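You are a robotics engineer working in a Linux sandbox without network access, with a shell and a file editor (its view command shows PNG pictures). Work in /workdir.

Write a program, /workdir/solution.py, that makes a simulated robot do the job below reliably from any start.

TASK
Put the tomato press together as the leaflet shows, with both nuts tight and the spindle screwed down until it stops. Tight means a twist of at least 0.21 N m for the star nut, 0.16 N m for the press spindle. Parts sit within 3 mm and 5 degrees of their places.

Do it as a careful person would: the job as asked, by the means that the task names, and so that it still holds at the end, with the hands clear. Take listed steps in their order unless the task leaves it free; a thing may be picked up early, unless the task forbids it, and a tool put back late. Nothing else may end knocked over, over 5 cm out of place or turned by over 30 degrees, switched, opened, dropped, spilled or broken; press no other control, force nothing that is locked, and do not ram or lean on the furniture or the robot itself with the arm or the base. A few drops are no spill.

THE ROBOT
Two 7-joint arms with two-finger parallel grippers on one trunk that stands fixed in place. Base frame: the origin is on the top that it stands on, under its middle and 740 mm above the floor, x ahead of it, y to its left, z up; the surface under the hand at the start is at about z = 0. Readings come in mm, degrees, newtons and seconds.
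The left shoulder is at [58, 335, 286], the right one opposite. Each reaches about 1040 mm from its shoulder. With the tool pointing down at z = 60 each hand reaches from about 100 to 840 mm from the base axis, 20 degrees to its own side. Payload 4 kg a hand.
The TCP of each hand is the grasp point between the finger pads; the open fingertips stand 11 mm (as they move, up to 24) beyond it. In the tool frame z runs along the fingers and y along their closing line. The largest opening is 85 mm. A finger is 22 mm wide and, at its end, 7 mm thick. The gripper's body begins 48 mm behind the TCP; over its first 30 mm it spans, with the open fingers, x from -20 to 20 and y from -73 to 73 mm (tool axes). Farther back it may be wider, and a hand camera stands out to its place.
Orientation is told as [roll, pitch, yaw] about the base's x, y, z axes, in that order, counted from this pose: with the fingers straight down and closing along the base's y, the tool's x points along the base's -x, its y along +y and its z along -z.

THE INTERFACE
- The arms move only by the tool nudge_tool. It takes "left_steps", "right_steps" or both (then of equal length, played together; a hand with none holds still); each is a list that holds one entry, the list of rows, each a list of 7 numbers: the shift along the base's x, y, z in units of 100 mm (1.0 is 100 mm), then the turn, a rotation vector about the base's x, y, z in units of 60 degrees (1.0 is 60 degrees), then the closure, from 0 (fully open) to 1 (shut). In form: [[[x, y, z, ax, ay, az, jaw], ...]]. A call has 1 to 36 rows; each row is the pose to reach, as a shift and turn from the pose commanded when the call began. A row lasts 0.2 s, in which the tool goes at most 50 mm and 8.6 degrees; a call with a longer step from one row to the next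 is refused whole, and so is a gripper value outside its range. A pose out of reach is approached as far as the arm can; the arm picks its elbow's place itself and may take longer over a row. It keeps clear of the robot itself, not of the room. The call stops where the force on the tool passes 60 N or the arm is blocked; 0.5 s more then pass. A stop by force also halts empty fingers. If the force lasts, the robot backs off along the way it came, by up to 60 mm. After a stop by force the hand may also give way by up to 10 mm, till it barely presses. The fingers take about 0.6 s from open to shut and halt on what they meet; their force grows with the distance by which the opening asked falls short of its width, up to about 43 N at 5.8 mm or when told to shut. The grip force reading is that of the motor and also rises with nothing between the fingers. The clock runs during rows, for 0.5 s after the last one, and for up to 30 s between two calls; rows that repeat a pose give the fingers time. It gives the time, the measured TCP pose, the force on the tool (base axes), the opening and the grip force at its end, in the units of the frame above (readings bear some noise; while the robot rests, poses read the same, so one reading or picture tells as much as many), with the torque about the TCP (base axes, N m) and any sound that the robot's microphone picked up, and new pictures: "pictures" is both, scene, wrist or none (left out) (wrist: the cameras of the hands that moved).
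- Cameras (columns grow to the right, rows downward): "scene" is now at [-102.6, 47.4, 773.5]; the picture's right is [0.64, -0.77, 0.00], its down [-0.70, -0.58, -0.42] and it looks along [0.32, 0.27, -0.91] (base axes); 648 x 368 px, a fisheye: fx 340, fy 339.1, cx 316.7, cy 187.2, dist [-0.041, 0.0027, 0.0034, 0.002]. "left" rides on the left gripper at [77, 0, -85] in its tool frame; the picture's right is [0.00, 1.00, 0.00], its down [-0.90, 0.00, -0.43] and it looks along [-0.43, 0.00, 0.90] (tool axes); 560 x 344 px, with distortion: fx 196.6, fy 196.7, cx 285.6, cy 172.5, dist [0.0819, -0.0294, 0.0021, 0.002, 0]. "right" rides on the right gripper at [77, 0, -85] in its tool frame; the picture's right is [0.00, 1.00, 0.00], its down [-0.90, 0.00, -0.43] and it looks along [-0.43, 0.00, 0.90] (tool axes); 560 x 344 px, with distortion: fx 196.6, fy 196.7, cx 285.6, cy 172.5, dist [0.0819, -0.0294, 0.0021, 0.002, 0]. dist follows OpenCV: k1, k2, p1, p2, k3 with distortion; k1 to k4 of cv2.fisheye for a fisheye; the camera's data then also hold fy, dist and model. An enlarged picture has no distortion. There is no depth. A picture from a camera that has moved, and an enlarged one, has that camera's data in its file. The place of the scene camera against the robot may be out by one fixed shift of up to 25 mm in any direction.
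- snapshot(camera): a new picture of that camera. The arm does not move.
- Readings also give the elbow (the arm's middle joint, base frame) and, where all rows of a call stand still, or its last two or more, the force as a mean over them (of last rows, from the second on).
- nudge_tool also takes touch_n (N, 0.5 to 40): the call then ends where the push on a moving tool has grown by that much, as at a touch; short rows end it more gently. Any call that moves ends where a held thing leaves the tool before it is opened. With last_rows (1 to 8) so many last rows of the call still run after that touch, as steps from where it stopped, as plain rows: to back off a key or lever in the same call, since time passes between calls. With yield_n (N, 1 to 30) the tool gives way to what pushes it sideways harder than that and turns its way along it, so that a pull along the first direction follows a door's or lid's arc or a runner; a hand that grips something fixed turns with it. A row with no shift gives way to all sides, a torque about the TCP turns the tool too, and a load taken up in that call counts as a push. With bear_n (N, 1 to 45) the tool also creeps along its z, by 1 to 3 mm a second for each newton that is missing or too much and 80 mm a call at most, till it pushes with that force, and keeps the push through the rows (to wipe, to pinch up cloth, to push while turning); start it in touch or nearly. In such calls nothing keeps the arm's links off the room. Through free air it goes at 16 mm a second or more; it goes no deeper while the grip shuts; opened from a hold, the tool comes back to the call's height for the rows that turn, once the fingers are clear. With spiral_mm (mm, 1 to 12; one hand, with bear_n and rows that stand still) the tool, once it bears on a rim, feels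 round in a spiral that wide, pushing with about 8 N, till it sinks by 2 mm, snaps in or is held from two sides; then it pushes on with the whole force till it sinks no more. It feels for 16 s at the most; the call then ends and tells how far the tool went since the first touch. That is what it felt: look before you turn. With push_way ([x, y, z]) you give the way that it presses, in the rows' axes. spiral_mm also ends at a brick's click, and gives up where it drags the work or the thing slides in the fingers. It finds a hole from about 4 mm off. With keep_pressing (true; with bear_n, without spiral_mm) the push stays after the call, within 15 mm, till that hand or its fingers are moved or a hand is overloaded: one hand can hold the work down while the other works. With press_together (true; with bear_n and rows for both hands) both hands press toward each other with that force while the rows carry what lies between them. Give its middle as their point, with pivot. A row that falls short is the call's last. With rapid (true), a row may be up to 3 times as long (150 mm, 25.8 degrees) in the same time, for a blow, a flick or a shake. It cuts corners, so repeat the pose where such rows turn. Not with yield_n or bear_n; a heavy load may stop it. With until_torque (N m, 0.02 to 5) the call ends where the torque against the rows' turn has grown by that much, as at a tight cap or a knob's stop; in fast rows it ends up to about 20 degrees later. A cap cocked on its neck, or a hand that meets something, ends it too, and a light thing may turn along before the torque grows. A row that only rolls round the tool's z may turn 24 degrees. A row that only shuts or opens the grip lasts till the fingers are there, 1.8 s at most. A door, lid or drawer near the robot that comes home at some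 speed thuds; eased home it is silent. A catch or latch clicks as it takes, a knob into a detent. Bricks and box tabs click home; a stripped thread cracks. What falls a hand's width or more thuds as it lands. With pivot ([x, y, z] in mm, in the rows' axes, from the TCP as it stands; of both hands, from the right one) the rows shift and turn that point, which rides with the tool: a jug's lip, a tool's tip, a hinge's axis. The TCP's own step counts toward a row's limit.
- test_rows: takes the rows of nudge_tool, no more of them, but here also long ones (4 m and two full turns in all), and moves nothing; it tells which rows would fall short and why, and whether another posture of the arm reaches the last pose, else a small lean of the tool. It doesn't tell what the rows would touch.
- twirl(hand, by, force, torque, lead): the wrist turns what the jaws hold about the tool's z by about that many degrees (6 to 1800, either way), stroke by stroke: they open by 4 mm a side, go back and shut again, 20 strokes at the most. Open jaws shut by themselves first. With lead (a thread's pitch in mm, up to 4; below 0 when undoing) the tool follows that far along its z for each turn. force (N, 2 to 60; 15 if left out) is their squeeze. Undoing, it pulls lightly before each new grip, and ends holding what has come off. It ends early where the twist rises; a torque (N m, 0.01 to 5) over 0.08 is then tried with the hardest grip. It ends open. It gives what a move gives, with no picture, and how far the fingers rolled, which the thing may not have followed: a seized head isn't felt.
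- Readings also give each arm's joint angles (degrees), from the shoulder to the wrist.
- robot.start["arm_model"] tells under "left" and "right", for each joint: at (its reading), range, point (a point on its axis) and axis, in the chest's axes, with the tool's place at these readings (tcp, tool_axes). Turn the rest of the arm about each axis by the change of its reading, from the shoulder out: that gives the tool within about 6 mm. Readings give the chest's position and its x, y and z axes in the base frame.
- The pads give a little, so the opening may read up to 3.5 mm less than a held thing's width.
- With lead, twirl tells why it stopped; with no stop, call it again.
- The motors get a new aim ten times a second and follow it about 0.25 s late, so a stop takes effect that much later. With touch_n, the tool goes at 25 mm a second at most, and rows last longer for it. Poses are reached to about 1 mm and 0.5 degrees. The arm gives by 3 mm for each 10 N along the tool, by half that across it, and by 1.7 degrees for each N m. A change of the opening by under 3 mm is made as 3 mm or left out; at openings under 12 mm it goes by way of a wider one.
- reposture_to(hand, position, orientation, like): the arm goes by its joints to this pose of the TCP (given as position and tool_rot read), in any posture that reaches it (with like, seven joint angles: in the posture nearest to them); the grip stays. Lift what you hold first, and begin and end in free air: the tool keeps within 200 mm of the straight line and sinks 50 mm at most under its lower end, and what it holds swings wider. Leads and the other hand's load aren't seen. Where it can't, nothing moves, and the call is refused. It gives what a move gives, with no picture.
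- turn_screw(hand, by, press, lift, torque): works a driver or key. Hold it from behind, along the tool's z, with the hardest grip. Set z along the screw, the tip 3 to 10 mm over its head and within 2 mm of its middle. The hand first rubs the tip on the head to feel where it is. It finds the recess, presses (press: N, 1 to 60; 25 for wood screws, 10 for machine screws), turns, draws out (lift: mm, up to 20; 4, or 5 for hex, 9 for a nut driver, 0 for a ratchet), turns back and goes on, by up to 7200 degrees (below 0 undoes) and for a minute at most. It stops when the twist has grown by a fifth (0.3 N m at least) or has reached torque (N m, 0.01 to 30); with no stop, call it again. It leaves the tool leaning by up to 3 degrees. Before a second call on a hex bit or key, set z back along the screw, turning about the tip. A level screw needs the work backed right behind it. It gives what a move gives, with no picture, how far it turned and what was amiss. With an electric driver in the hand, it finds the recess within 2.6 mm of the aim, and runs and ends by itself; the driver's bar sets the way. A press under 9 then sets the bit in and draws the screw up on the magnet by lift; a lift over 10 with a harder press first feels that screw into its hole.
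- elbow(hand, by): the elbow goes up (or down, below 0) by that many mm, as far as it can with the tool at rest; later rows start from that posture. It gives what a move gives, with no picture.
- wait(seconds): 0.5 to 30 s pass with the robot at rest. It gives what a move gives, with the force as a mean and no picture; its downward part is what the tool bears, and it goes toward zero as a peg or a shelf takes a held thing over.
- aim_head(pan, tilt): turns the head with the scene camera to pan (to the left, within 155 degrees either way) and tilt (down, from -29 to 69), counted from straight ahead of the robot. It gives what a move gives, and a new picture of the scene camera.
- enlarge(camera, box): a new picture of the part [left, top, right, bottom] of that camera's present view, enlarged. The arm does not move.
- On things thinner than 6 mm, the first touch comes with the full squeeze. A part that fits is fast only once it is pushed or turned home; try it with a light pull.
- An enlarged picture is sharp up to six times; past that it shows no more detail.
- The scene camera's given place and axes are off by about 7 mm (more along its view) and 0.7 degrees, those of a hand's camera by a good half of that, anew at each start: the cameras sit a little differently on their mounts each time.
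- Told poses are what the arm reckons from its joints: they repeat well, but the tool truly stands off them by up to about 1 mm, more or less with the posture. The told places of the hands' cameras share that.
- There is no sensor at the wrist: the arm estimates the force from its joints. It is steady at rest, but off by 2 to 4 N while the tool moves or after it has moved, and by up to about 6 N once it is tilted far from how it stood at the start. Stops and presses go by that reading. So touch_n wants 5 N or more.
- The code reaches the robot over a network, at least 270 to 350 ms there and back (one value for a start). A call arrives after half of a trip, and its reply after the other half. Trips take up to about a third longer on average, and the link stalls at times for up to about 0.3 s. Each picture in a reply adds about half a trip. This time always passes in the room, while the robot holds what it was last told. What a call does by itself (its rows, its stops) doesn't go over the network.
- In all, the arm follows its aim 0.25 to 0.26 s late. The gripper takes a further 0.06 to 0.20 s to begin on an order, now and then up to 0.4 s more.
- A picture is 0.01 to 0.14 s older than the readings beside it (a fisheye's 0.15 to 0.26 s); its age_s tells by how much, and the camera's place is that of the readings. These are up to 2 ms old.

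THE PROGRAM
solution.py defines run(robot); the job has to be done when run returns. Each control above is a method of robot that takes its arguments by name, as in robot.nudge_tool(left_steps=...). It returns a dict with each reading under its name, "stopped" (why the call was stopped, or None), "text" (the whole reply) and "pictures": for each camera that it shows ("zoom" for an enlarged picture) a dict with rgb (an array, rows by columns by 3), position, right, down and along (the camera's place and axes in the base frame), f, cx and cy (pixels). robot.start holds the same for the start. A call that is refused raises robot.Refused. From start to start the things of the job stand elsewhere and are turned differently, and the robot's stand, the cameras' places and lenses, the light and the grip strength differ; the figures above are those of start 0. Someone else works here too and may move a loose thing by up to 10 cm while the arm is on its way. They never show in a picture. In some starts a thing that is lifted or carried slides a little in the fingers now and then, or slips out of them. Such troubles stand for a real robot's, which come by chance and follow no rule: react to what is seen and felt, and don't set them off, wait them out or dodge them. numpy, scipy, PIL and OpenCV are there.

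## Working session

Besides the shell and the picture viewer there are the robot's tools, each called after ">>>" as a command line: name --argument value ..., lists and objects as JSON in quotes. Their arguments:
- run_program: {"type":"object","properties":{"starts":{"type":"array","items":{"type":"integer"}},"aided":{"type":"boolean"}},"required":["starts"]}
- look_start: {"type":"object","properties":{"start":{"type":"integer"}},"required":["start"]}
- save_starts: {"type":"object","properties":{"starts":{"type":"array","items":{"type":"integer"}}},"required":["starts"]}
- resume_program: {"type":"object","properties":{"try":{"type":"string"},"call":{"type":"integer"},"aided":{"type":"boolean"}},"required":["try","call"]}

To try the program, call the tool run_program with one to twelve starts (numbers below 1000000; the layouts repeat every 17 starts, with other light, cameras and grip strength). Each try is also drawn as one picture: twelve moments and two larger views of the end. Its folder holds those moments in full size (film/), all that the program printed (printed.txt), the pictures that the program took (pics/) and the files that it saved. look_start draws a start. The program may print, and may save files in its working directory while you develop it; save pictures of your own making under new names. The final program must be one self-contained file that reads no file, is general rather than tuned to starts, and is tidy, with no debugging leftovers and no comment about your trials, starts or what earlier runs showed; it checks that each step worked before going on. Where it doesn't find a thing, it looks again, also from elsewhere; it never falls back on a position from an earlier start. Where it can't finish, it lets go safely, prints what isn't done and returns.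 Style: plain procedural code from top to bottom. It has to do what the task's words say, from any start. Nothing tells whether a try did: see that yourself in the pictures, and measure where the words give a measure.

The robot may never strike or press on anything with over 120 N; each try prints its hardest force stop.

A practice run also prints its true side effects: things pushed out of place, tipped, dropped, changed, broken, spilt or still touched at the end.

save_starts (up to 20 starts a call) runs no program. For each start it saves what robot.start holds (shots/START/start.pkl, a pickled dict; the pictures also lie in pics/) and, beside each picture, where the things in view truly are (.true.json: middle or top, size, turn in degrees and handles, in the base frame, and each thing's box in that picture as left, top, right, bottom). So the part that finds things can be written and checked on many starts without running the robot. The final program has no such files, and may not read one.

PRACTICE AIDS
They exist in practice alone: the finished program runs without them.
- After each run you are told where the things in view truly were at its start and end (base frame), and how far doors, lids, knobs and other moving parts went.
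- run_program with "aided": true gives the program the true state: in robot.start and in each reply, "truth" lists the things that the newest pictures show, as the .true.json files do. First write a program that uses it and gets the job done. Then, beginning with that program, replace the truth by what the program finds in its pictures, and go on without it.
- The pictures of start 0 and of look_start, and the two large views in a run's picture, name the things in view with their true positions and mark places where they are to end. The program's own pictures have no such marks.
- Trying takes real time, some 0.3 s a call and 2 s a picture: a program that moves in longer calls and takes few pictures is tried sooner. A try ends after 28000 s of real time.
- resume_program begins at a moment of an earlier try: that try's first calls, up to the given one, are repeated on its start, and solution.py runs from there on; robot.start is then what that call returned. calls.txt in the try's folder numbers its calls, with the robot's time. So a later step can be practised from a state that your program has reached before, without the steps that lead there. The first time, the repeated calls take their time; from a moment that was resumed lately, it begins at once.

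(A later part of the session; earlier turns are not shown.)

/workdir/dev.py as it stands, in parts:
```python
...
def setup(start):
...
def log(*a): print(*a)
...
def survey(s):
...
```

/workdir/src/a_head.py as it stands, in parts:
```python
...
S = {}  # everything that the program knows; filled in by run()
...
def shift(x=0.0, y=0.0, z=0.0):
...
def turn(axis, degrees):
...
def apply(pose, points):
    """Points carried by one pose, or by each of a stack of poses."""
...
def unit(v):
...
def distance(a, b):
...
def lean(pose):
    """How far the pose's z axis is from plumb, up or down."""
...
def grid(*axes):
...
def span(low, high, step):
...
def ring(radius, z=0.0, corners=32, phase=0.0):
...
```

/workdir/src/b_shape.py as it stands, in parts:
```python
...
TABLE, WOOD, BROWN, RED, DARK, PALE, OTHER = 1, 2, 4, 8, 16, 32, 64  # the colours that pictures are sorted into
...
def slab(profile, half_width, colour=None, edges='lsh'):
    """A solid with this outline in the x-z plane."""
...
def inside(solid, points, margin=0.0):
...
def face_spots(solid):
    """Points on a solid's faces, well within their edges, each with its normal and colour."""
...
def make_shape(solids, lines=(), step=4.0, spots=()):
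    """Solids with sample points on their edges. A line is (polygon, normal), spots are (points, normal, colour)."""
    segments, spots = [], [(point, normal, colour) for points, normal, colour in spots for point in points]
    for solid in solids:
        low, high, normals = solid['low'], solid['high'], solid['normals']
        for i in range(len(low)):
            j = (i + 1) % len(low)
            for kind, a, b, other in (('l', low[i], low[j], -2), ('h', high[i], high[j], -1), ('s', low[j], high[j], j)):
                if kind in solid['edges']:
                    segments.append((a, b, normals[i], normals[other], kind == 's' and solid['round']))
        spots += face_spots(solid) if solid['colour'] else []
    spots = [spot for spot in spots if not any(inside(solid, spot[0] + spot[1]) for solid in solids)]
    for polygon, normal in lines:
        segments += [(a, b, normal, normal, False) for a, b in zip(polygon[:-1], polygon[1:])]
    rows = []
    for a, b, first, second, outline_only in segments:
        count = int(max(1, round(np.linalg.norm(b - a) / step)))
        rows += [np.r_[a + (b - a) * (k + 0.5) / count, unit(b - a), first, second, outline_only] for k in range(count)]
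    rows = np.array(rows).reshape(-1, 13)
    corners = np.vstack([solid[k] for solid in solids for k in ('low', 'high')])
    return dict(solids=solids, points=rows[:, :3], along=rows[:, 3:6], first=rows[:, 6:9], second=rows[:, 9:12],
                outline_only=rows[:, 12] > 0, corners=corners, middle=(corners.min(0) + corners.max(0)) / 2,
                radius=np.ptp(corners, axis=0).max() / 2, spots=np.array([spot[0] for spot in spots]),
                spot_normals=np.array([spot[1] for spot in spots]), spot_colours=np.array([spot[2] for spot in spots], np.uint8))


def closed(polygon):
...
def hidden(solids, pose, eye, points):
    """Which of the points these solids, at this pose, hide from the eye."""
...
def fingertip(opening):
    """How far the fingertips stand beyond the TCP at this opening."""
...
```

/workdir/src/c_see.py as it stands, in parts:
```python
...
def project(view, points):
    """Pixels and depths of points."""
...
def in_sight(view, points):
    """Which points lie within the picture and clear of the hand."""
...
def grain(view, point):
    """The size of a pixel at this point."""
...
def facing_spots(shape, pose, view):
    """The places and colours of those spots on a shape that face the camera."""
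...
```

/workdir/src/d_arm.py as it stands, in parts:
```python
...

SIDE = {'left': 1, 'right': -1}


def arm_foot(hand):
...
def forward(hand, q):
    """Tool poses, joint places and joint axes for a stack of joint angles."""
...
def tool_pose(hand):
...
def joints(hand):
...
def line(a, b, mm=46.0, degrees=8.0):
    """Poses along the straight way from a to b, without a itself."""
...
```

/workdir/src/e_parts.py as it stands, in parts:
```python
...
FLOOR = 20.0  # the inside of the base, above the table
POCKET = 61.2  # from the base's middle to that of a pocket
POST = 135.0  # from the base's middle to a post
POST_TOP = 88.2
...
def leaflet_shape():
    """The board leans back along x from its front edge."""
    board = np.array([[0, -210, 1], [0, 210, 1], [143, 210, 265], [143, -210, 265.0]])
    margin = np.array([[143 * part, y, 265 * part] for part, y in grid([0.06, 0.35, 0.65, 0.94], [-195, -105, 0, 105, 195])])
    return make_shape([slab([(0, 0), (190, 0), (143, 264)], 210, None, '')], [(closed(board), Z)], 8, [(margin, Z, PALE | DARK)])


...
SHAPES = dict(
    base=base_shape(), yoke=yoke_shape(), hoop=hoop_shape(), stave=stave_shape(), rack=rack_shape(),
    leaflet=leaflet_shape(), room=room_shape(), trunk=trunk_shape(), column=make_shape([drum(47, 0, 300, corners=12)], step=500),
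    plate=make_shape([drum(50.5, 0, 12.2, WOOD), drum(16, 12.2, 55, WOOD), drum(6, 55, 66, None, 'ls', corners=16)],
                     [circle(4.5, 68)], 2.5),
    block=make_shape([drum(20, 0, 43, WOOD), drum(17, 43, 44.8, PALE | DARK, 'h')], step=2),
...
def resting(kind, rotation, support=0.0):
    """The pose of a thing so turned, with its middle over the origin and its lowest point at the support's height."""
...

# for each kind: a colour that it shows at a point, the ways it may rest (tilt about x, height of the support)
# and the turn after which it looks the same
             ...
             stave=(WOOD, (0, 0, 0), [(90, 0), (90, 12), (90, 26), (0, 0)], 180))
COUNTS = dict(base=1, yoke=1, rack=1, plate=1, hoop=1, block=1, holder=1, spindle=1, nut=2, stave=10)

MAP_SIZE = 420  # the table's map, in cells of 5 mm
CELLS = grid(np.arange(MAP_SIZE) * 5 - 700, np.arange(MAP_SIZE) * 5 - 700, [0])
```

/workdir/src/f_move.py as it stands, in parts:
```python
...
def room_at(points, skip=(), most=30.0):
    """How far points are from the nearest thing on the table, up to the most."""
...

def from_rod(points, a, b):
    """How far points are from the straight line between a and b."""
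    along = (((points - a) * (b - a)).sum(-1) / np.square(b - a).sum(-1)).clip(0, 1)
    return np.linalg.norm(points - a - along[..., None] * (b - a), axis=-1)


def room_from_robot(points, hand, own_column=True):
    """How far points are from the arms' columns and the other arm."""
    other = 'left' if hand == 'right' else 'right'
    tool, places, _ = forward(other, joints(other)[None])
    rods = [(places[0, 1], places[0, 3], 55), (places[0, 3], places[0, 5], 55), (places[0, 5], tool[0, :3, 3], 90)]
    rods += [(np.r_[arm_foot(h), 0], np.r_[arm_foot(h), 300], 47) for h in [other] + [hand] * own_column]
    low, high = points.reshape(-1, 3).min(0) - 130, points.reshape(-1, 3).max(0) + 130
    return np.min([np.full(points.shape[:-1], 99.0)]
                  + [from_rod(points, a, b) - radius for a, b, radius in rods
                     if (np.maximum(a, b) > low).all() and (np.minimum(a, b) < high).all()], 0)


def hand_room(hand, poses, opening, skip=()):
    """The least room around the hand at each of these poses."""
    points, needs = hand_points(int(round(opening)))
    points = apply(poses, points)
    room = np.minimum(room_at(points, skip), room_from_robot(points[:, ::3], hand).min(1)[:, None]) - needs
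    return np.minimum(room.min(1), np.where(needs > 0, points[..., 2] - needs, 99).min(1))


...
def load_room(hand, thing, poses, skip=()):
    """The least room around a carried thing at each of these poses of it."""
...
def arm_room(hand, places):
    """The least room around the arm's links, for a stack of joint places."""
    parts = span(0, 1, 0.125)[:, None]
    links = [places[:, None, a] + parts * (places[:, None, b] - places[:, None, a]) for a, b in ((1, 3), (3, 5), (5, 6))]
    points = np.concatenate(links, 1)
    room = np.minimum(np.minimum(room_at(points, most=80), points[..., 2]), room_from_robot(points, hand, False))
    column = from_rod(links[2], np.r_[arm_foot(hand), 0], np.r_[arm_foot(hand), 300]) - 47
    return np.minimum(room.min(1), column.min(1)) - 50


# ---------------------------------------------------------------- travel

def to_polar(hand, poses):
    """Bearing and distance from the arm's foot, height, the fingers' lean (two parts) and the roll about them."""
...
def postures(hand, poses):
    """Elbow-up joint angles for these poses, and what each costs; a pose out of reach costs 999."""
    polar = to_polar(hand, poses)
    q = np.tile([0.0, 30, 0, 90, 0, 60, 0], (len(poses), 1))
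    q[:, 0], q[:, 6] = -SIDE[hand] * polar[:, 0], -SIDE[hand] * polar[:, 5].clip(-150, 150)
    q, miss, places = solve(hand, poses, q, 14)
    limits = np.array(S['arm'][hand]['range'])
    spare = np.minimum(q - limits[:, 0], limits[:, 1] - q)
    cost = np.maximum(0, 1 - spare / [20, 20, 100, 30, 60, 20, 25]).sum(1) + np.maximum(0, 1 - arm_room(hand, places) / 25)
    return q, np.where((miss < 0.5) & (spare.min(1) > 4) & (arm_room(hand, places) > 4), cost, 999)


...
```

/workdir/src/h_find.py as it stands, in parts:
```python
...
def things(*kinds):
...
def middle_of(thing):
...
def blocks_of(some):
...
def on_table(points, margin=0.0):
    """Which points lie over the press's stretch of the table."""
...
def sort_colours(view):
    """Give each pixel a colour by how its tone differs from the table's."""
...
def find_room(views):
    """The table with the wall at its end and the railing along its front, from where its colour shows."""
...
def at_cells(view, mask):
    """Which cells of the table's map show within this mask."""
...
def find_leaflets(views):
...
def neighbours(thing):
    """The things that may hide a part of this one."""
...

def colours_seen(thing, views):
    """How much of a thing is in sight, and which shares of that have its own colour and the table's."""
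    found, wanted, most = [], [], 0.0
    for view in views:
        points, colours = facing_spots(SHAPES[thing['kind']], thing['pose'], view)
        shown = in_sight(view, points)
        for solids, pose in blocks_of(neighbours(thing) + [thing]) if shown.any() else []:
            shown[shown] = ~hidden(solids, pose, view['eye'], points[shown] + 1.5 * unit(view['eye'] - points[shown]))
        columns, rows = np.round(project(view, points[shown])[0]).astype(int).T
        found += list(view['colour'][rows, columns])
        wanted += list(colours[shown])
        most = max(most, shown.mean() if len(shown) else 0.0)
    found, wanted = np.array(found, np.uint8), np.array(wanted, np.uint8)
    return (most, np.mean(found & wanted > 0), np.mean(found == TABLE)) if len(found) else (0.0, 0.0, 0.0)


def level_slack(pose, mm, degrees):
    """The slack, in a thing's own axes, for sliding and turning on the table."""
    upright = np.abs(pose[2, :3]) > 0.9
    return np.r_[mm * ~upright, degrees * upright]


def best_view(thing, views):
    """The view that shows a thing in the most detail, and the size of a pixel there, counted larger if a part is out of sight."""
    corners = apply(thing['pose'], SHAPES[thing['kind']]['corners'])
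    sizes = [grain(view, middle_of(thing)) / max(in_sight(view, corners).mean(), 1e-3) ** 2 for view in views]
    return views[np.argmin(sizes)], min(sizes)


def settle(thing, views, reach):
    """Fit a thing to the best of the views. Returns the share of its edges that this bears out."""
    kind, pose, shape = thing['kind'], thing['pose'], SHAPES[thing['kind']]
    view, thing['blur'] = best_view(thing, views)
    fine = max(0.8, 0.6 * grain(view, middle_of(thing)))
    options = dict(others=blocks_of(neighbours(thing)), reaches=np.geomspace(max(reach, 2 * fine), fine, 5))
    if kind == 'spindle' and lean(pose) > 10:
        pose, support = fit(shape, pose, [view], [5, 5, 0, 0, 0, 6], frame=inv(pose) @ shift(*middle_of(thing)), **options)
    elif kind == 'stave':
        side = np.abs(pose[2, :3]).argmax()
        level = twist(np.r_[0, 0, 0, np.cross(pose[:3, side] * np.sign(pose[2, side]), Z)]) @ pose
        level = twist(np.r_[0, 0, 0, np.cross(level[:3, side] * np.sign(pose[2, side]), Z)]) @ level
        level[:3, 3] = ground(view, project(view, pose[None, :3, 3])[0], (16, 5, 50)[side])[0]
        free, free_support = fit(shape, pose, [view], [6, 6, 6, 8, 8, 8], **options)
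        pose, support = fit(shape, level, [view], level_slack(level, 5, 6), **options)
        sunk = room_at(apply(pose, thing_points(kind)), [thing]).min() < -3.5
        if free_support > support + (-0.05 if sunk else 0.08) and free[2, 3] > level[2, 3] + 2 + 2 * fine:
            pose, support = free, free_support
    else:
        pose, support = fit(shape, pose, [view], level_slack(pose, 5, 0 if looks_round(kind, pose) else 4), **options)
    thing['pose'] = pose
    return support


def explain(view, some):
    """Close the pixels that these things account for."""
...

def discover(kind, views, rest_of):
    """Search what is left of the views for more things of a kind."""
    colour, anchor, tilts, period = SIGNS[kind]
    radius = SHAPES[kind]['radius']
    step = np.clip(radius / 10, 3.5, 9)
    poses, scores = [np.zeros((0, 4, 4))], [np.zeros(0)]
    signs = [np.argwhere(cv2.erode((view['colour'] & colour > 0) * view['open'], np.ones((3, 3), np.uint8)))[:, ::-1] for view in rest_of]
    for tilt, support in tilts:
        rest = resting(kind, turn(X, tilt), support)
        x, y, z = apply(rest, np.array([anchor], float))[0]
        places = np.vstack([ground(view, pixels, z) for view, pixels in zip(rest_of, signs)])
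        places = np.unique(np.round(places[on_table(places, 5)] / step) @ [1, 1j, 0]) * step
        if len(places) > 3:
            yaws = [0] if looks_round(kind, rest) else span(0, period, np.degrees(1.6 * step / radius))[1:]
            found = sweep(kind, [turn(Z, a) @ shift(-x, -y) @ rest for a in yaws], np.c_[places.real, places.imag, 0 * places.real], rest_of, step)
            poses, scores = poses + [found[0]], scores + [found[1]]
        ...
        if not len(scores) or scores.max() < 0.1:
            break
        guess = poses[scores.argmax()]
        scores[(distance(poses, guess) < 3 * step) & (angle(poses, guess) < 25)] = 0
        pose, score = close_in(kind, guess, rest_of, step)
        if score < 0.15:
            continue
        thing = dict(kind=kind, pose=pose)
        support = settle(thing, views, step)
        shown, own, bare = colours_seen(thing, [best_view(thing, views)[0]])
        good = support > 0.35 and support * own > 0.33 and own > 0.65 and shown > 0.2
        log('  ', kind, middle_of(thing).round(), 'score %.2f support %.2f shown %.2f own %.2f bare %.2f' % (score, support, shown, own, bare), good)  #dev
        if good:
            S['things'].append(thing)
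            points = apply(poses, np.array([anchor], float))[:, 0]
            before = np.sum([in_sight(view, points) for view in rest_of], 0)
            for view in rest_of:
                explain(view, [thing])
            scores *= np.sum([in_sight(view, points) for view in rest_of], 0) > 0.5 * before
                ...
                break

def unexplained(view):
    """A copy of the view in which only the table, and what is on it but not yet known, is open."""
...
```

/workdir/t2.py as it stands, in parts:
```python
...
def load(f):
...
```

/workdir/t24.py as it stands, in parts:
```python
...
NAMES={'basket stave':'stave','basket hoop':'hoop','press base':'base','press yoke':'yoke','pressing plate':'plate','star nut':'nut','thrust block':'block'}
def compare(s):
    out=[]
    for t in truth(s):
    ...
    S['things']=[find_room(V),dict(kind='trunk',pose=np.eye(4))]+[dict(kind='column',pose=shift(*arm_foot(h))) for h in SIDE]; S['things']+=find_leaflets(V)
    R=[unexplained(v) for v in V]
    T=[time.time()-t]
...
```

View /workdir/pics/a.png

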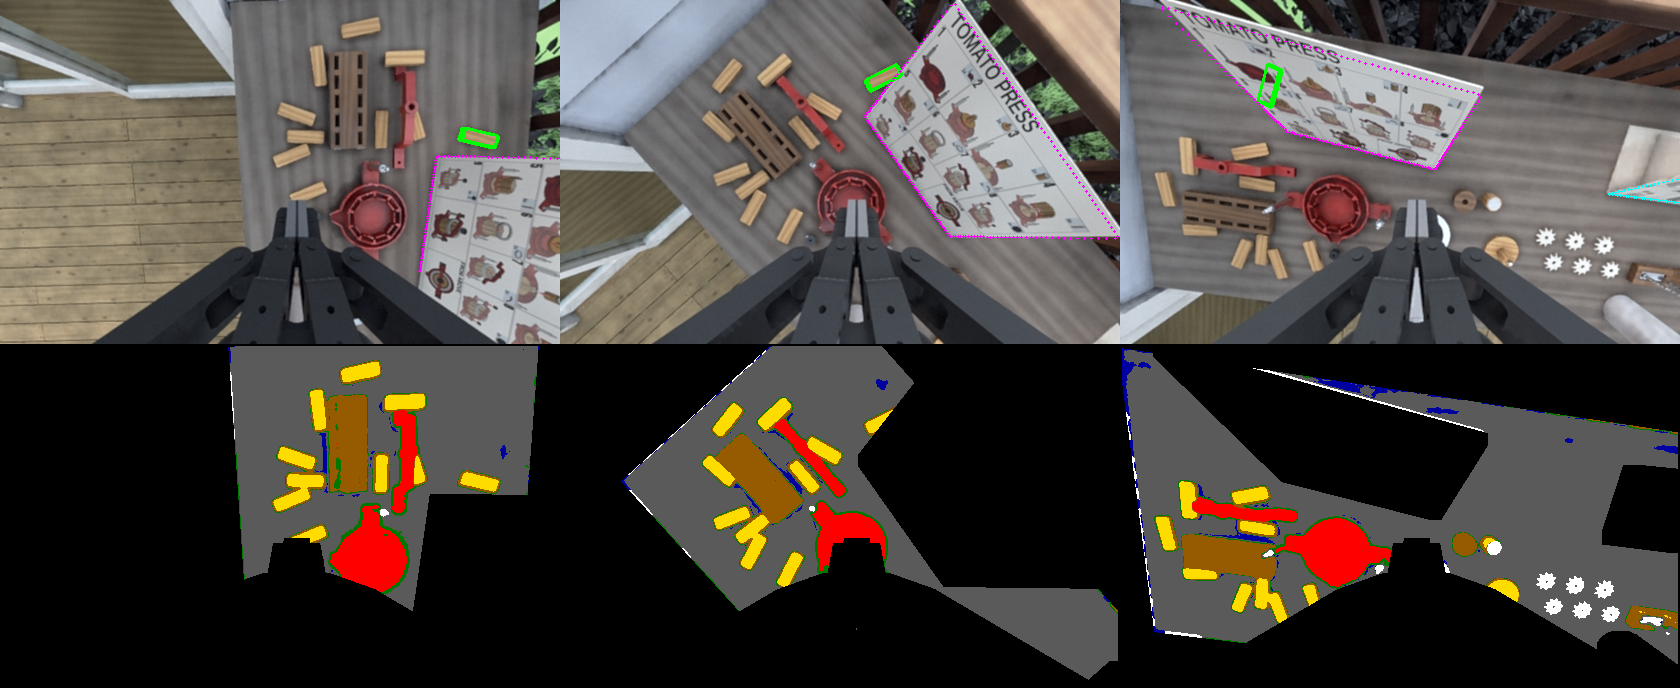

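```bash
cd /workdir && python3 - <<'E'
s=open('src/h_find.py').read()
a=s.index('def colours_seen('); b=s.index('def level_slack(')
s=s[:a]+'''def shown_spots(thing, view):
    """The thing's spots that face the camera, their colours, and which of them nothing hides."""
    points, colours = facing_spots(SHAPES[thing['kind']], thing['pose'], view)
    shown = in_sight(view, points)
    for solids, pose in blocks_of(neighbours(thing) + [thing]) if shown.any() else []:
        shown[shown] = ~hidden(solids, pose, view['eye'], points[shown] + 1.5 * unit(view['eye'] - points[shown]))
    return points, colours, shown


def colours_seen(thing, view):
    """How much of a thing is in sight, and which shares of that have its own colour and the table's."""
    points, colours, shown = shown_spots(thing, view)
    if not shown.any():
        return 0.0, 0.0, 0.0
    columns, rows = np.round(project(view, points[shown])[0]).astype(int).T
    found = view['colour'][rows, columns]
    return shown.mean(), np.mean(found & colours[shown] > 0), np.mean(found == TABLE)


'''+s[b:]
a=s.index('def best_view('); b=s.index('def settle(')
s=s[:a]+'''def best_view(thing, views):
    """The view that shows a thing in most detail, and its blur there: a pixel's size, counted larger if a part is hidden."""
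    blurs = [max(grain(view, middle_of(thing)), 0.2) / max(np.r_[shown_spots(thing, view)[2], 0].mean(), 1e-3) ** 2 for view in views]
    return views[np.argmin(blurs)], min(blurs)


'''+s[b:]
s=s.replace('''def settle(thing, views, reach):
    """Fit a thing to the best of the views. Returns the share of its edges that this bears out."""''','''def settle(thing, views, reach):
    """Fit a thing to the best of the views. Returns whether edges and colours there bear it out."""''')
s=s.replace("    thing['pose'] = pose\n    return support\n","""    thing['pose'] = pose
    shown, own, bare = colours_seen(thing, view)
    log('   fit', kind, middle_of(thing), 'lean %.1f blur %.2f support %.2f shown %.2f own %.2f bare %.2f' % (lean(pose), thing['blur'], support, shown, own, bare))  #dev
    return support > 0.35 and support * own > 0.33 and own > 0.65 and shown > 0.2
""")
a=s.index("        support = settle(thing, views, step)"); b=s.index("            S['things'].append(thing)")
s=s[:a]+"        if settle(thing, views, step):\n            log('   new', kind, 'score %.2f' % score)  #dev\n"+s[b:]
s=s.replace("colour, anchor, tilts, period = SIGNS[kind]","colour, anchor, period = SIGNS[kind]").replace("in tilts:","in RESTS.get(kind, [(0, 0)]):")
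s=s.replace('''    signs = [np.argwhere(cv2.erode((view['colour'] & colour > 0) * view['open'], np.ones((3, 3), np.uint8)))[:, ::-1] for view in rest_of]''','''    signs = [blobs(view, colour) for view in rest_of]''')
s=s.replace('''def discover(''','''def blobs(view, colour):
    """The open pixels of a colour, without those in thin streaks."""
    size = 3 + 2 * int(1.2 * view['f'] / view['eye'][2])
    return np.argwhere(cv2.erode((view['colour'] & colour > 0) * view['open'], np.ones((size, size), np.uint8)))[:, ::-1]


def discover(''')
s+='''

def forget(thing):
    S['things'] = [other for other in S['things'] if other is not thing]


def known(thing):
    return any(other is thing for other in S['things'])


def loose(*kinds):
    """The things of these kinds that are neither in a hand nor in the press."""
    return [thing for thing in things(*kinds) if not thing.get('hand') and 'seat' not in thing]


def follow_base():
    """What sits in the press goes where its base is."""
    S['things'] = [thing for thing in S['things'] if 'seat' not in thing]
    for base in things('base'):
        for thing in S['seated']:
            thing['pose'] = base['pose'] @ thing['seat']
        S['things'] += S['seated']


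def notice(views, wanted=None):
    """Bring the things up to date with these views; the wanted one is fitted anew in any case."""
    for view in views:
        sort_colours(view)
    for thing in sorted(loose(*COUNTS), key=lambda thing: -middle_of(thing)[2]):
        view, blur = best_view(thing, views)
        shown, own, bare = colours_seen(thing, view)
        before = dict(thing)
        if shown > 0.25 and (thing is wanted or blur < 0.8 * thing['blur'] or bare > 0.15 or own < 0.6):
            if bare > 0.6 or not settle(thing, [view], np.clip(3 * thing['blur'], 3, 9)):
                thing.update(before)
                if blur < 2.5 or bare > 0.6:
                    log('   gone', thing['kind'], middle_of(thing), 'shown %.2f own %.2f bare %.2f' % (shown, own, bare))  #dev
                    forget(thing)
    follow_base()
    rest_of = [unexplained(view) for view in views] if any(len(things(kind)) < COUNTS[kind] for kind in COUNTS) else []
    for kind in COUNTS:
        if len(things(kind)) < COUNTS[kind]:
            discover(kind, views, rest_of)
            if kind == 'base':
                follow_base()
                rest_of = [unexplained(view) for view in views]
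'''
open('src/h_find.py','w').write(s)
s=open('src/e_parts.py').read()
a=s.index('# for each kind: a colour'); b=s.index('COUNTS =')
s=s[:a]+'''# for each kind: a colour that it shows at a point, and the turn after which it looks the same
SIGNS = dict(base=(RED, (80, 0, 32), 360), yoke=(RED, (40, 0, 55), 180), rack=(BROWN, (0, 0, 26), 180),
             plate=(WOOD, (0, 0, 12), 0), hoop=(PALE | DARK, (65, 0, 16), 0), block=(WOOD | PALE, (0, 0, 30), 0),
             holder=(BROWN, (17, 0, 35), 0), spindle=(DARK, (0, 0, 64), 360), nut=(DARK, (0, 0, 15), 0),
             stave=(WOOD, (0, 0, 0), 180))
# the ways a kind may rest, if not just upright on the table: its tilt about x and the height of its support
LYING = 71.6
RESTS = dict(spindle=[(LYING, 0), (0, 4)], stave=[(90, 0), (90, 12), (90, 26), (0, 0)])
'''+s[b:]
s=s.replace("slab([(0, 0), (190, 0), (143, 264)], 210, None, '')","slab([(-3, 0), (195, 0), (146, 280)], 213, None, '')")
s=s.replace("[(closed(board), Z)], 8,","[(closed(board) - 4 * X, Z)], 8,") if 0 else s
open('src/e_parts.py','w').write(s)
s=open('t24.py').read()
a=s.index('    R=[unexp'); b=s.index('    compare(s)')
s=s[:a]+"    S['seated']=[]; notice(V); T=time.time()-t; R=[unexplained(v) for v in V]\n"+s[b:]
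open('t24.py','w').write(s)
E
cat > src/i_plan.py <<'E'


# ---------------------------------------------------------------- choosing grips and places

FINAL, TURNING, CARRYING = 2, 1, 0  # a grip that mounts the thing, one that can stand it up, one that only moves it
APPROACH = 40.0


def grips_at(point, up, closing, leans, width, rank, cost=0.0):
    """Grips from the side 'up' whose pads reach down to the point, leaning about the closing line."""
    found = []
    for side, a in grid([1, -1], leans):
        along = turn(closing, a)[:3, :3] @ -up
        pose = shift(*(point + up * (8 * np.cos(np.radians(a)) + 11 * abs(np.sin(np.radians(a)))) - along * (fingertip(width) - 8)))
        pose[:3, :3] = np.c_[np.cross(side * closing, along), side * closing, along]
        found += [dict(pose=pose, width=width, opening=width + spare, rank=rank, cost=cost + (a / 50) ** 2 + (11 - spare) / 4)
                  for spare in (11, 6)]
    return found


@functools.cache
def grips_on(kind):
    """All grips on a kind of thing; a grip's pose is that of the tool in the thing's frame."""
    grips, around = [], ring(1.0, 0, 24)
    if kind == 'stave':
        for end, face in grid([1, -1], [1, -1]):
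            toward = end * face
            for place, cost in ((34, 0.0), (18, 0.3)):
                point = np.array([0, -3.8 * face, end * place])
                grips += grips_at(point, face * Y, X, toward * np.array([33, 44, 55]), 32, TURNING, cost - 0.5)
                grips += grips_at(point, face * Y, X, toward * np.array([-30, -15, 0, 18]), 32, CARRYING, 0.5 - cost)
        for end in (1, -1):
            grips += grips_at(28 * end * Z, end * Z, Y, [0, 15, -15], 10, FINAL)
            grips += grips_at(28 * end * Z, end * Z, Y, [35, -35], 10, CARRYING)
            grips += grips_at(28 * end * Z, end * Z, X, [0, 20, -20, 40, -40], 32, CARRYING)
    if kind in ('plate', 'block'):
        height, width = (24, 32) if kind == 'plate' else (16, 40)
        for closing in around[:12]:
            grips += grips_at(height * Z, Z, closing, [0, 20, -20], width, FINAL)
            grips += grips_at(height * Z, Z, closing, [40, -40], width, CARRYING)
    if kind == 'hoop':
        for closing in around:
            grips += grips_at(64.2 * closing + 1.5 * Z, Z, closing, [0], 19.5, FINAL)
            grips += grips_at(64.2 * closing + 1.5 * Z, Z, closing, [25, -25], 19.5, CARRYING)
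    if kind == 'yoke':
        for x in (30, -30):
            grips += grips_at(np.array([x, 0, 38]), Z, Y, [0, 15, -15], 22.6, FINAL)
        for x in (30, -30, 62, -62):
            grips += grips_at(np.array([x, 0, 38]), Z, Y, [0, 20, -20, 40, -40], 22.6, CARRYING, abs(x) / 30)
    if kind == 'nut':
        for closing in around[:12]:
            grips += grips_at(9 * Z, Z, closing, [0], 29, FINAL)
            grips += grips_at(6 * Z, Z, closing, [20, -20, 40, -40], 29, CARRYING)
    if kind == 'spindle':
        up = turn(X, -LYING)[:3, 2]
        grips += grips_at(64.4 * Z - 8 * up, up, X, [-40, -20, 0, 20, 40], 53, CARRYING)
        for closing in around[:12]:
            grips += grips_at(56 * Z, Z, closing, [0], 53, FINAL)
    return grips


def hand_costs(hand, tools, opening, skip):
    """What it costs to bring the hand to each of these poses along its fingers; 999 where it can't be."""
    costs = np.full(len(tools), 999.0)
    index = np.flatnonzero((tools[:, 2, 2] < -0.25) & (apply(tools, grid([-11, 11], [-opening / 2, opening / 2], [fingertip(opening)]))[..., 2].min(1) > -1.5))
    room = np.full(len(index), 30.0)
    for back in (0, 12, 26, APPROACH):
        if len(index):
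            room = np.minimum(room, hand_room(hand, tools[index] @ shift(0, 0, -back), opening, skip) - back / 10)
            index, room = index[room > 0.5], room[room > 0.5]
    if len(index):
        reach = np.maximum(postures(hand, tools[index])[1], postures(hand, shift(0, 0, APPROACH) @ tools[index])[1])
        costs[index] = reach + 2 * np.maximum(0, 1 - room / 14) ** 2
    return costs


def usable_grips(hand, thing, pose, rank):
    """The grips of at least this rank that the hand can take on the thing at this pose, the cheapest first."""
    grips = [grip for grip in grips_on(thing['kind']) if grip['rank'] >= rank]
    found = []
    for opening in sorted({grip['opening'] for grip in grips}):
        some = [grip for grip in grips if grip['opening'] == opening]
        tools = pose @ np.array([grip['pose'] for grip in some])
        tools_level = np.abs(tools[:, 2, 1]) < 0.42
        some, tools = [grip for grip, level in zip(some, tools_level) if level], tools[tools_level]
        for grip, cost in zip(some, hand_costs(hand, tools, opening, [thing])):
            found += [dict(grip, cost=grip['cost'] + cost)] * int(cost < 99)
    return sorted(found, key=lambda grip: grip['cost'])


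def way_out(hand, thing, grip):
    """Shifts that free a gripped thing: straight up, or first out from under what is above it. None if there are none."""
    pose = thing['pose']
    slides = [np.zeros(3)] + [length * way for length in (25, 50, 80) for way in (pose[:3, 2], -pose[:3, 2]) if thing['kind'] == 'stave' and lean(pose) > 60]
    tight = min(load_room(hand, thing, pose[None])[0], 0) - 1.0
    for slide in slides:
        corners = [slide * [1, 1, 0] + 1.5 * Z, slide * [1, 1, 0] + APPROACH * Z]
        steps = [corners[0] * part for part in span(0, 1, 0.2)] + [corners[0] + z * Z for z in span(0, APPROACH, 6)]
        poses = np.array([shift(*step) @ pose for step in steps])
        if (load_room(hand, thing, poses).min() > tight and hand_room(hand, poses @ grip['pose'], grip['width'], [thing]).min() > 0
                and postures(hand, poses[-1:] @ grip['pose'])[1][0] < 99):
            return corners if slide.any() else corners[1:]
    return None


def roll_costs(hand, start, tools):
    """A price on long ways and long turns of the wrist."""
    first, lasts = to_polar(hand, start), to_polar(hand, tools)
    return np.abs(lasts[:, 5] - first[5]) / 400 + distance(start, tools) / 700


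def best_seat(hand, thing, grip, start, seats):
    """Of the seats in the press, the cheapest for a thing held by this grip, and its cost."""
    tools = things('base')[0]['pose'] @ seats @ grip['pose']
    costs = hand_costs(hand, tools, grip['width'] + 6, [thing]) + roll_costs(hand, start, tools)
    return seats[costs.argmin()], costs.min()


def free_spots(thing):
    """Bare places on the table near the left arm, and the room around each."""
    spots = np.r_[arm_foot('left'), 0] + np.vstack([ring(r, 0, int(r / 5.5)) for r in span(230, 680, 35)])
    spots = spots[on_table(spots, 70)]
    room = np.min([room_at(spots + z * Z, [thing], 110) for z in (4, 45, 100)], 0)
    return spots, np.minimum(room, clutter_room(spots))


def best_spot(hand, thing, grip, start, rank):
    """A free place to set a thing down so that the left hand then has a grip of this rank: the pose and its cost."""
    kind, radius = thing['kind'], SHAPES[thing['kind']]['radius']
    tilts = dict(stave=[0, 180] if rank == FINAL else [90, -90], spindle=[LYING]).get(kind, [0])
    rests = np.array([resting(kind, turn(Z, yaw) @ turn(X, tilt)) for yaw, tilt in grid(span(0, 340, 20), tilts)])
    rests = rests[((rests @ grip['pose'])[:, 2, 2] < -0.25)]
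    spots, room = free_spots(thing)
    spots, room = spots[room > min(radius, 45)], room[room > min(radius, 45)]
    if not len(rests) or not len(spots):
        return None, 999
    poses = np.tile(rests, (len(spots), 1, 1))
    poses[:, :3, 3] += np.repeat(spots, len(rests), 0)
    polar = to_polar(hand, poses @ grip['pose'])
    # the arm has the most freedom at middling distances, with its fingers leaning outward farther out and inward nearer
    costs = (roll_costs(hand, start, poses @ grip['pose']) + distance(poses, things('base')[0]['pose']) / 700 + (polar[:, 5] / 170) ** 4
             + np.repeat(1 - room / 110, len(rests)) * 2 + ((polar[:, 1] - 450 + 4 * polar[:, 4]) / 250) ** 2)
    order = costs.argsort()
    for batch in np.array_split(order[:1500], max(1, len(order[:1500]) // 100)):
        corners = apply(poses[batch], SHAPES[kind]['corners'])
        batch = batch[on_table(corners, 25).all(1) & (clutter_room(corners).min(1) > 12) & (load_room(hand, thing, poses[batch]) > 12)]
        total = costs[batch] + hand_costs(hand, poses[batch] @ grip['pose'], grip['opening'], [thing])
        for n in total.argsort()[:3]:
            if total[n] < 99 and usable_grips('left', thing, poses[batch[n]], rank):
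                return poses[batch[n]], total[n]
    return None, 999


def plan_move(hand, thing, seats):
    """How to take a thing nearer to being mounted: a grip, the way out, and the rank of grip that the move ends in."""
    grips = usable_grips(hand, thing, thing['pose'], CARRYING)
    aims = [(None, FINAL)] * (hand == 'left') + [(FINAL, CARRYING)]
    if thing['kind'] == 'stave' and lean(thing['pose']) > 45:
        aims = [(None, FINAL), (FINAL, TURNING), (TURNING, CARRYING)]
    for aim, rank in aims:
        plans = []
        for grip in [grip for grip in grips if grip['rank'] >= rank][:12]:
            if plans and (len(plans) >= (1 if aim else 4) or grip['cost'] > plans[0]['cost']):
                break
            shifts, tool = way_out(hand, thing, grip), thing['pose'] @ grip['pose']
            if shifts is not None:
                cost = (best_spot(hand, thing, grip, tool, aim) if aim else best_seat(hand, thing, grip, tool, seats))[1]
                cost += grip['cost'] + roll_costs(hand, tool_pose(hand), tool[None])[0] + 0.5 * len(shifts)
                plans += [dict(hand=hand, thing=thing, grip=grip, aim=aim, cost=cost)] * int(cost < 99)
        if plans:
            return min(plans, key=lambda plan: plan['cost'])
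    return None
E
cat >> src/h_find.py <<'E'


def map_clutter(views):
    """How far each cell of the table's map is from what else lies about."""
    strange, bare = np.zeros((2, len(CELLS)), bool)
    for view in views:
        rest = unexplained(view)
        strange |= at_cells(rest, (rest['colour'] & (PALE | BROWN | OTHER) > 0) & rest['open'])
        bare |= at_cells(view, (view['colour'] == TABLE) & view['open'])
    clutter = cv2.morphologyEx((strange & ~bare).reshape(MAP_SIZE, -1).astype(np.uint8), cv2.MORPH_OPEN, np.ones((3, 3), np.uint8))
    S['clutter'] = 5 * cv2.distanceTransform(1 - clutter, cv2.DIST_L2, 3) - 12
E
python3 - <<'E'
s=open('/workdir/src/f_move.py').read()
s=s.replace('''def from_rod(''','''def clutter_room(points):
    """How far points are from the low things of no known kind."""
    cells = ((points[..., :2] - CELLS[0, :2]) / 5).round().astype(int).clip(0, MAP_SIZE - 1)
    return np.maximum(S['clutter'][cells[..., 0], cells[..., 1]], points[..., 2] - 25)


def from_rod(''')
s=s.replace('''    """How far points are from the arms' columns and the other arm."""
    other = 'left' if hand == 'right' else 'right'
    tool, places, _ = forward(other, joints(other)[None])
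    rods = [(places[0, 1], places[0, 3], 55), (places[0, 3], places[0, 5], 55), (places[0, 5], tool[0, :3, 3], 90)]
    rods += [(np.r_[arm_foot(h), 0], np.r_[arm_foot(h), 300], 47) for h in [other] + [hand] * own_column]
''','''    """How far points are from the other arm, where it last came to rest."""
    rods = S['rods'][OTHER_HAND[hand]]
''').replace("def room_from_robot(points, hand, own_column=True):",'''def note_rest(hand):
    """Note where an arm's links are while it waits."""
    tool, places, _ = forward(hand, joints(hand)[None])
    S['rods'][hand] = [(places[0, 1], places[0, 3], 55), (places[0, 3], places[0, 5], 55), (places[0, 5], tool[0, :3, 3], 90)]


def room_from_robot(points, hand):''')
s=s.replace("room = np.minimum(room_at(points, skip), room_from_robot(points[:, ::3], hand).min(1)[:, None]) - needs","room = np.minimum(room_at(points, skip), clutter_room(points))\n    room = np.minimum(room, room_from_robot(points[:, ::3], hand).min(1)[:, None]) - needs")
a=s.index("    room = np.minimum(np.minimum(room_at(points, most=80)"); b=s.index("# ---------------------------------------------------------------- travel")
s=s[:a]+'''    own = [thing for thing in S['things'] if thing.get('arm') == hand]
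    room = np.minimum(np.minimum(room_at(points, own, 80), points[..., 2]), room_from_robot(points, hand))
    column = from_rod(links[2], np.r_[arm_foot(hand), 0], np.r_[arm_foot(hand), 300]) - 47
    return np.minimum(room.min(1), column.min(1)) - 50


'''+s[b:]
s=s.replace('''    cost = np.maximum(0, 1 - spare / [20, 20, 100, 30, 60, 20, 25]).sum(1) + np.maximum(0, 1 - arm_room(hand, places) / 25)
    return q, np.where((miss < 0.5) & (spare.min(1) > 4) & (arm_room(hand, places) > 4), cost, 999)''','''    room = arm_room(hand, places)
    cost = np.maximum(0, 1 - spare / [20, 20, 100, 30, 60, 20, 25]).sum(1) + np.maximum(0, 1 - room / 25)
    return q, np.where((miss < 0.5) & (spare.min(1) > 4) & (room > 4), cost, 999)''')
open('/workdir/src/f_move.py','w').write(s)
s=open('/workdir/src/d_arm.py').read()
s=s.replace("SIDE = {'left': 1, 'right': -1}\n","SIDE = {'left': 1, 'right': -1}\nOTHER_HAND = {'left': 'right', 'right': 'left'}\n")
open('/workdir/src/d_arm.py','w').write(s)
E
cat > t27.py <<'E'
from t24 import *
import dev
dev.log=lambda *a:None
def model(s):
    f=f'/tmp/model{s}.pkl'
    if not os.path.exists(f):
        V=survey(s); S['seated']=[]
        S['things']=[find_room(V),dict(kind='trunk',pose=np.eye(4))]+[dict(kind='column',arm=h,pose=shift(*arm_foot(h))) for h in SIDE]; S['things']+=find_leaflets(V)
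        notice(V); map_clutter(V); compare(s); pickle.dump((S['things'],S['clutter']),open(f,'wb'))
    setup(s); S['things'],S['clutter']=pickle.load(open(f,'rb')); S['seated']=[]; S['rods']=dict(left=[],right=[])
if __name__=='__main__':
    for s in [int(a) for a in sys.argv[1:]]: model(s)
E
rm -f /tmp/model*.pkl; (python3 t27.py 0 1 2 3 4 5 6 7 8 > /tmp/a.txt &  python3 t27.py 9 10 11 12 13 14 15 16 > /tmp/b.txt; wait; cat /tmp/a.txt /tmp/b.txt)
```

```text
Traceback (most recent call last):
  File "/workdir/t27.py", line 12, in <module>
    for s in [int(a) for a in sys.argv[1:]]: model(s)
                                             ~~~~~^^^
  File "/workdir/t27.py", line 8, in model
    S['things']=[find_room(V),dict(kind='trunk',pose=np.eye(4))]+[dict(kind='column',arm=h,pose=shift(*arm_foot(h))) for h in SIDE]; S['things']+=find_leaflets(V)
                                                                                                                                                  ~~~~~~~~~~~~~^^^
  File "/workdir/src/h_find.py", line 114, in find_leaflets
    poses, scores = sweep('leaflet', [turn(Z, heading(room[:, 0]) + a) for a in span(-15, 15, 5)], places, views, 18)
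                    ~~~~~^^^^^^^^^^^^^^^^^^^^^^^^^^^^^^^^^^^^^^^^^^^^^^^^^^^^^^^^^^^^^^^^^^^^^^^^^^^^^^^^^^^^^^^^^^^^
  File "/workdir/src/h_find.py", line 82, in sweep
    scores[n, part] = match(kind, shift(*middle) @ rest, places[part] - middle, facing, step)
                      ~~~~~^^^^^^^^^^^^^^^^^^^^^^^^^^^^^^^^^^^^^^^^^^^^^^^^^^^^^^^^^^^^^^^^^^
  File "/workdir/src/h_find.py", line 55, in match
    total, weight = total + edges * colour_scores(shape, pose, shifts, view) * shown, weight + shown
                                    ~~~~~~~~~~~~~^^^^^^^^^^^^^^^^^^^^^^^^^^^
  File "/workdir/src/c_see.py", line 183, in colour_scores
    points, colours = facing_spots(shape, pose, view)
                      ~~~~~~~~~~~~^^^^^^^^^^^^^^^^^^^
  File "/workdir/src/c_see.py", line 176, in facing_spots
    facing = (unit(eye - shape['spots']) * shape['spot_normals']).sum(1) > 0.2
                   ~~~~^~~~~~~~~~~~~~~~
ValueError: operands could not be broadcast together with shapes (3,) (0,) 
Traceback (most recent call last):
  File "/workdir/t27.py", line 12, in <module>
    for s in [int(a) for a in sys.argv[1:]]: model(s)
                                             ~~~~~^^^
  File "/workdir/t27.py", line 8, in model
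    S['things']=[find_room(V),dict(kind='trunk',pose=np.eye(4))]+[dict(kind='column',arm=h,pose=shift(*arm_foot(h))) for h in SIDE]; S['things']+=find_leaflets(V)
                                                                                                                                                  ~~~~~~~~~~~~~^^^
  File "/workdir/src/h_find.py", line 114, in find_leaflets
    poses, scores = sweep('leaflet', [turn(Z, heading(room[:, 0]) + a) for a in span(-15, 15, 5)], places, views, 18)
                    ~~~~~^^^^^^^^^^^^^^^^^^^^^^^^^^^^^^^^^^^^^^^^^^^^^^^^^^^^^^^^^^^^^^^^^^^^^^^^^^^^^^^^^^^^^^^^^^^^
  File "/workdir/src/h_find.py", line 82, in sweep
    scores[n, part] = match(kind, shift(*middle) @ rest, places[part] - middle, facing, step)
                      ~~~~~^^^^^^^^^^^^^^^^^^^^^^^^^^^^^^^^^^^^^^^^^^^^^^^^^^^^^^^^^^^^^^^^^^
  File "/workdir/src/h_find.py", line 55, in match
    total, weight = total + edges * colour_scores(shape, pose, shifts, view) * shown, weight + shown
                                    ~~~~~~~~~~~~~^^^^^^^^^^^^^^^^^^^^^^^^^^^
  File "/workdir/src/c_see.py", line 183, in colour_scores
    points, colours = facing_spots(shape, pose, view)
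                      ~~~~~~~~~~~~^^^^^^^^^^^^^^^^^^^
  File "/workdir/src/c_see.py", line 176, in facing_spots
    facing = (unit(eye - shape['spots']) * shape['spot_normals']).sum(1) > 0.2
                   ~~~~^~~~~~~~~~~~~~~~
ValueError: operands could not be broadcast together with shapes (3,) (0,) 
```

```bash
cd /workdir && python3 - <<'E'
s=open('src/b_shape.py').read()
s=s.replace("    spots = [spot for spot in spots if not any(inside(solid, spot[0] + spot[1]) for solid in solids)]\n","")
s=s.replace("        spots += face_spots(solid) if solid['colour'] else []\n","        spots += [spot for spot in face_spots(solid) if spot[2] and not any(inside(other, spot[0] + spot[1]) for other in solids)]\n")
open('src/b_shape.py','w').write(s)
s=open('src/e_parts.py').read()
s+='''

def seats_for(kind, place=0):
    """The poses, in the base's frame, that a part may have in the press; place tells which pocket or post."""
    if kind == 'stave':
        return np.array([turn(Z, 18 + 36 * place) @ shift(POCKET, 0, FLOOR + 50) @ turn(Z, yaw) @ turn(X, tilt)
                         for yaw, tilt in grid([90, 270], [0, 180])])
    x, z = dict(plate=(0, FLOOR), block=(0, FLOOR + 55), hoop=(0, FLOOR + 88), yoke=(0, POST_TOP),
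                nut=(POST * (1 - 2 * place), 110), spindle=(0, POST_TOP + 62))[kind]
    return np.array([shift(x, 0, z) @ turn(Z, yaw) for yaw in range(0, 360, 180 if kind == 'yoke' else 15)])
'''
open('src/e_parts.py','w').write(s)
E
(python3 t27.py 0 1 2 3 4 5 6 7 8 > /tmp/a.txt &  python3 t27.py 9 10 11 12 13 14 15 16 > /tmp/b.txt; wait; cat /tmp/a.txt /tmp/b.txt)
cat > t28.py <<'E'
from t27 import *
def sim(s):
    model(s); out=[]; t0=time.time()
    for kind,place in [('plate',0),('block',0)]+[('stave',k) for k in range(10)]+[('hoop',0),('yoke',0),('nut',0),('nut',1),('spindle',0)]:
        seats=seats_for(kind,place); o=kind[:2]+':'
        for n in range(4):
            plan=None
            for hand in SIDE:
                for th in sorted(loose(kind),key=lambda t:(lean(t['pose'])>45,np.linalg.norm(middle_of(t)[:2]-arm_foot('left'))-10*middle_of(t)[2])):
                    plan=plan_move(hand,th,seats)
                    if plan: break
                if plan: break
            if not plan:
                o+='FAIL'+str([middle_of(t).round().astype(int).tolist() for t in loose(kind)])
                if loose(kind): th=loose(kind)[0]; th['seat']=seats[0]; S['seated'].append(th); follow_base()
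                break
            g=plan['grip']; tool=th['pose']@g['pose']; o+=f"{hand[0]}{plan['aim'] if plan['aim'] else ''}/{lean(tool):.0f}/{plan['cost']:.1f} "
            if plan['aim']: th['pose']=best_spot(hand,th,g,tool,plan['aim'])[0]
            else: th['seat']=best_seat(hand,th,g,tool,seats)[0]; S['seated'].append(th); follow_base(); break
        out.append(o)
    print(s,round(time.time()-t0),' '.join(out),flush=True)
for s in [int(a) for a in sys.argv[1:]]: sim(s)
E
python3 t28.py 11 4
```

```text
0 [ -91. 1202.] -0.1 2 {'yoke': 0} ['stave@[352, 1081, 11]:[-7, 3, -6]', 'stave@[315, 952, 10]:[-2, -9, 8]', 'yoke@[197, 1166, 32]:none']
1 [554. 965.] -45.3 1 {} ['base@[393, 300, 56]:[16, -13, 0]', 'stave@[716, 390, 14]:[5, 2, -9]']
2 [482. 964.] -45.3 1 {} []
3 [555. 892.] -45.4 1 {} []
4 [410. 891.] -45.1 1 {} ['stave@[419, 399, 30]:[1, 3, -12]']
5 [ -93. 1117.] -0.1 2 {} ['stave@[40, 806, 5]:[2, -6, 18]']
6 [ -93. 1071.] 0.1 2 {} ['stave@[32, 511, 5]:[-1, -9, 0]']
7 [546. 967.] -44.8 1 {} []
8 [ -91. 1071.] 0.1 2 {'stave': 9} ['stave@[310, 771, 5]:[4, -21, 0]', 'stave@[317, 740, 15]:[-3, 10, -10]', 'stave@[101, 465, 5]:[7, -13, 10]']
9 [ -96. 1167.] 0.3 2 {} ['stave@[111, 873, 5]:[1, -4, 10]']
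10 [ -99. 1169.] 0.3 2 {} ['stave@[279, 1082, 5]:[-3, -11, 10]']
11 [ -97. 1064.] 0.1 2 {} ['stave@[313, 892, 12]:[-3, -4, 8]']
12 [ -95. 1169.] 0.2 2 {'nut': 1} ['nut@[52, 445, 11]:[72, 135, 0]']
13 [ -91. 1208.] -0.1 2 {} ['base@[100, 606, 56]:[-2, -25, 0]', 'stave@[53, 858, 5]:[4, -10, 15]']
14 [ -87. 1167.] -0.2 2 {'nut': 1} []
15 [484. 962.] -45.3 1 {'holder': 0} []
16 [549. 960.] -45.0 1 {} []
11 117 pl:l/20/4.2  bl:l/0/3.2  st:l2/33/3.8 l/15/2.0  st:l2/33/2.0 l/15/2.5  st:l1/0/2.8 l2/33/1.5 l/15/2.6  st:l2/35/3.5 l/15/2.7  st:l1/18/3.2 l2/33/1.5 l/0/3.1  st:l2/33/1.8 l/0/3.1  st:l2/33/2.5 l/15/3.7  st:l1/0/2.7 l2/33/1.5 l/15/3.6  st:l2/33/2.9 l2/57/1.6 l2/57/1.6 l2/57/1.6  st:l/15/4.0  ho:l2/25/3.2 l/0/4.2  yo:l/0/2.6  nu:l/0/3.7  nu:l/0/2.9  sp:FAIL[[508, 207, 18]]
4 117 pl:l2/40/4.3 l/20/5.2  bl:l/20/3.4  st:l/15/2.6  st:l2/44/4.2 l/15/3.0  st:l1/18/4.1 l2/34/3.4 l/0/3.6  st:l1/0/6.2 l2/33/2.2 l/15/3.4  st:l2/33/4.1 l/0/3.6  st:l2/33/4.6 l/15/6.6  st:l2/33/1.8 l/15/3.9  st:l2/33/4.0 l2/57/1.6 l2/57/1.6 l2/57/1.6  st:l2/57/1.6 l2/57/1.6 l2/57/1.6 l2/57/1.6  st:l/15/4.8  ho:l/0/4.8  yo:l/0/3.1  nu:l/0/3.3  nu:l/0/2.1  sp:FAIL[[166, -62, 18]]
```

```bash
cd /workdir && python3 -m cProfile -s tottime t28.py 11 | head -32 | cut -c1-150
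```

```text
11 122 pl:l/20/4.2  bl:l/0/3.2  st:l2/33/3.8 l/15/2.0  st:l2/33/2.0 l/15/2.5  st:l1/0/2.8 l2/33/1.5 l/15/2.6  st:l2/35/3.5 l/15/2.7  st:l1/18/3.2 l2/3
         34283360 function calls (34267162 primitive calls) in 123.033 seconds

   Ordered by: internal time

   ncalls  tottime  percall  cumtime  percall filename:lineno(function)
     7177   51.897    0.007   88.606    0.012 f_move.py:5(room_at)
  1342286   33.778    0.000   33.778    0.000 {method 'reduce' of 'numpy.ufunc' objects}
    21480    4.914    0.000   13.826    0.001 d_arm.py:12(forward)
   250828    3.634    0.000    3.983    0.000 a_head.py:42(apply)
    21480    2.205    0.000    2.393    0.000 _linalg.py:1689(svd)
     5348    2.109    0.000    2.671    0.000 f_move.py:26(clutter_room)
   174042    2.107    0.000    7.007    0.000 numeric.py:1556(cross)
  1049446    1.729    0.000    2.729    0.000 numeric.py:1420(normalize_axis_tuple)
    21480    1.476    0.000    5.420    0.000 a_head.py:51(rotvec)
   523078    1.178    0.000    4.424    0.000 numeric.py:1482(moveaxis)
     1432    1.176    0.001   22.745    0.016 d_arm.py:32(solve)
   206090    1.016    0.000    1.016    0.000 {method 'nonzero' of 'numpy.ndarray' objects}
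   399487    0.656    0.000    0.892    0.000 _twodim_base_impl.py:176(eye)
   183072    0.564    0.000    0.958    0.000 _linalg.py:2623(norm)
    20048    0.536    0.000    0.723    0.000 _linalg.py:382(solve)
    21480    0.474    0.000    0.886    0.000 numeric.py:2373(isclose)
    52011    0.472    0.000    0.953    0.000 _linalg.py:557(inv)
     4900    0.469    0.000   86.102    0.018 f_move.py:53(hand_room)
   589459    0.463    0.000    0.463    0.000 {method 'astype' of 'numpy.ndarray' objects}
   161143    0.420    0.000    1.267    0.000 a_head.py:47(unit)
    48388    0.418    0.000    0.471    0.000 shape_base.py:380(stack)
3802918/3801599    0.368    0.000    0.369    0.000 {built-in method builtins.len}
    30888    0.360    0.000    0.415    0.000 _methods.py:98(_clip)
  2098892    0.347    0.000    0.511    0.000 numeric.py:1469(<genexpr>)
    65928    0.315    0.000    0.563    0.000 _shape_base_impl.py:1211(tile)
  1771355    0.304    0.000    0.304    0.000 {built-in method builtins.isinstance}
```

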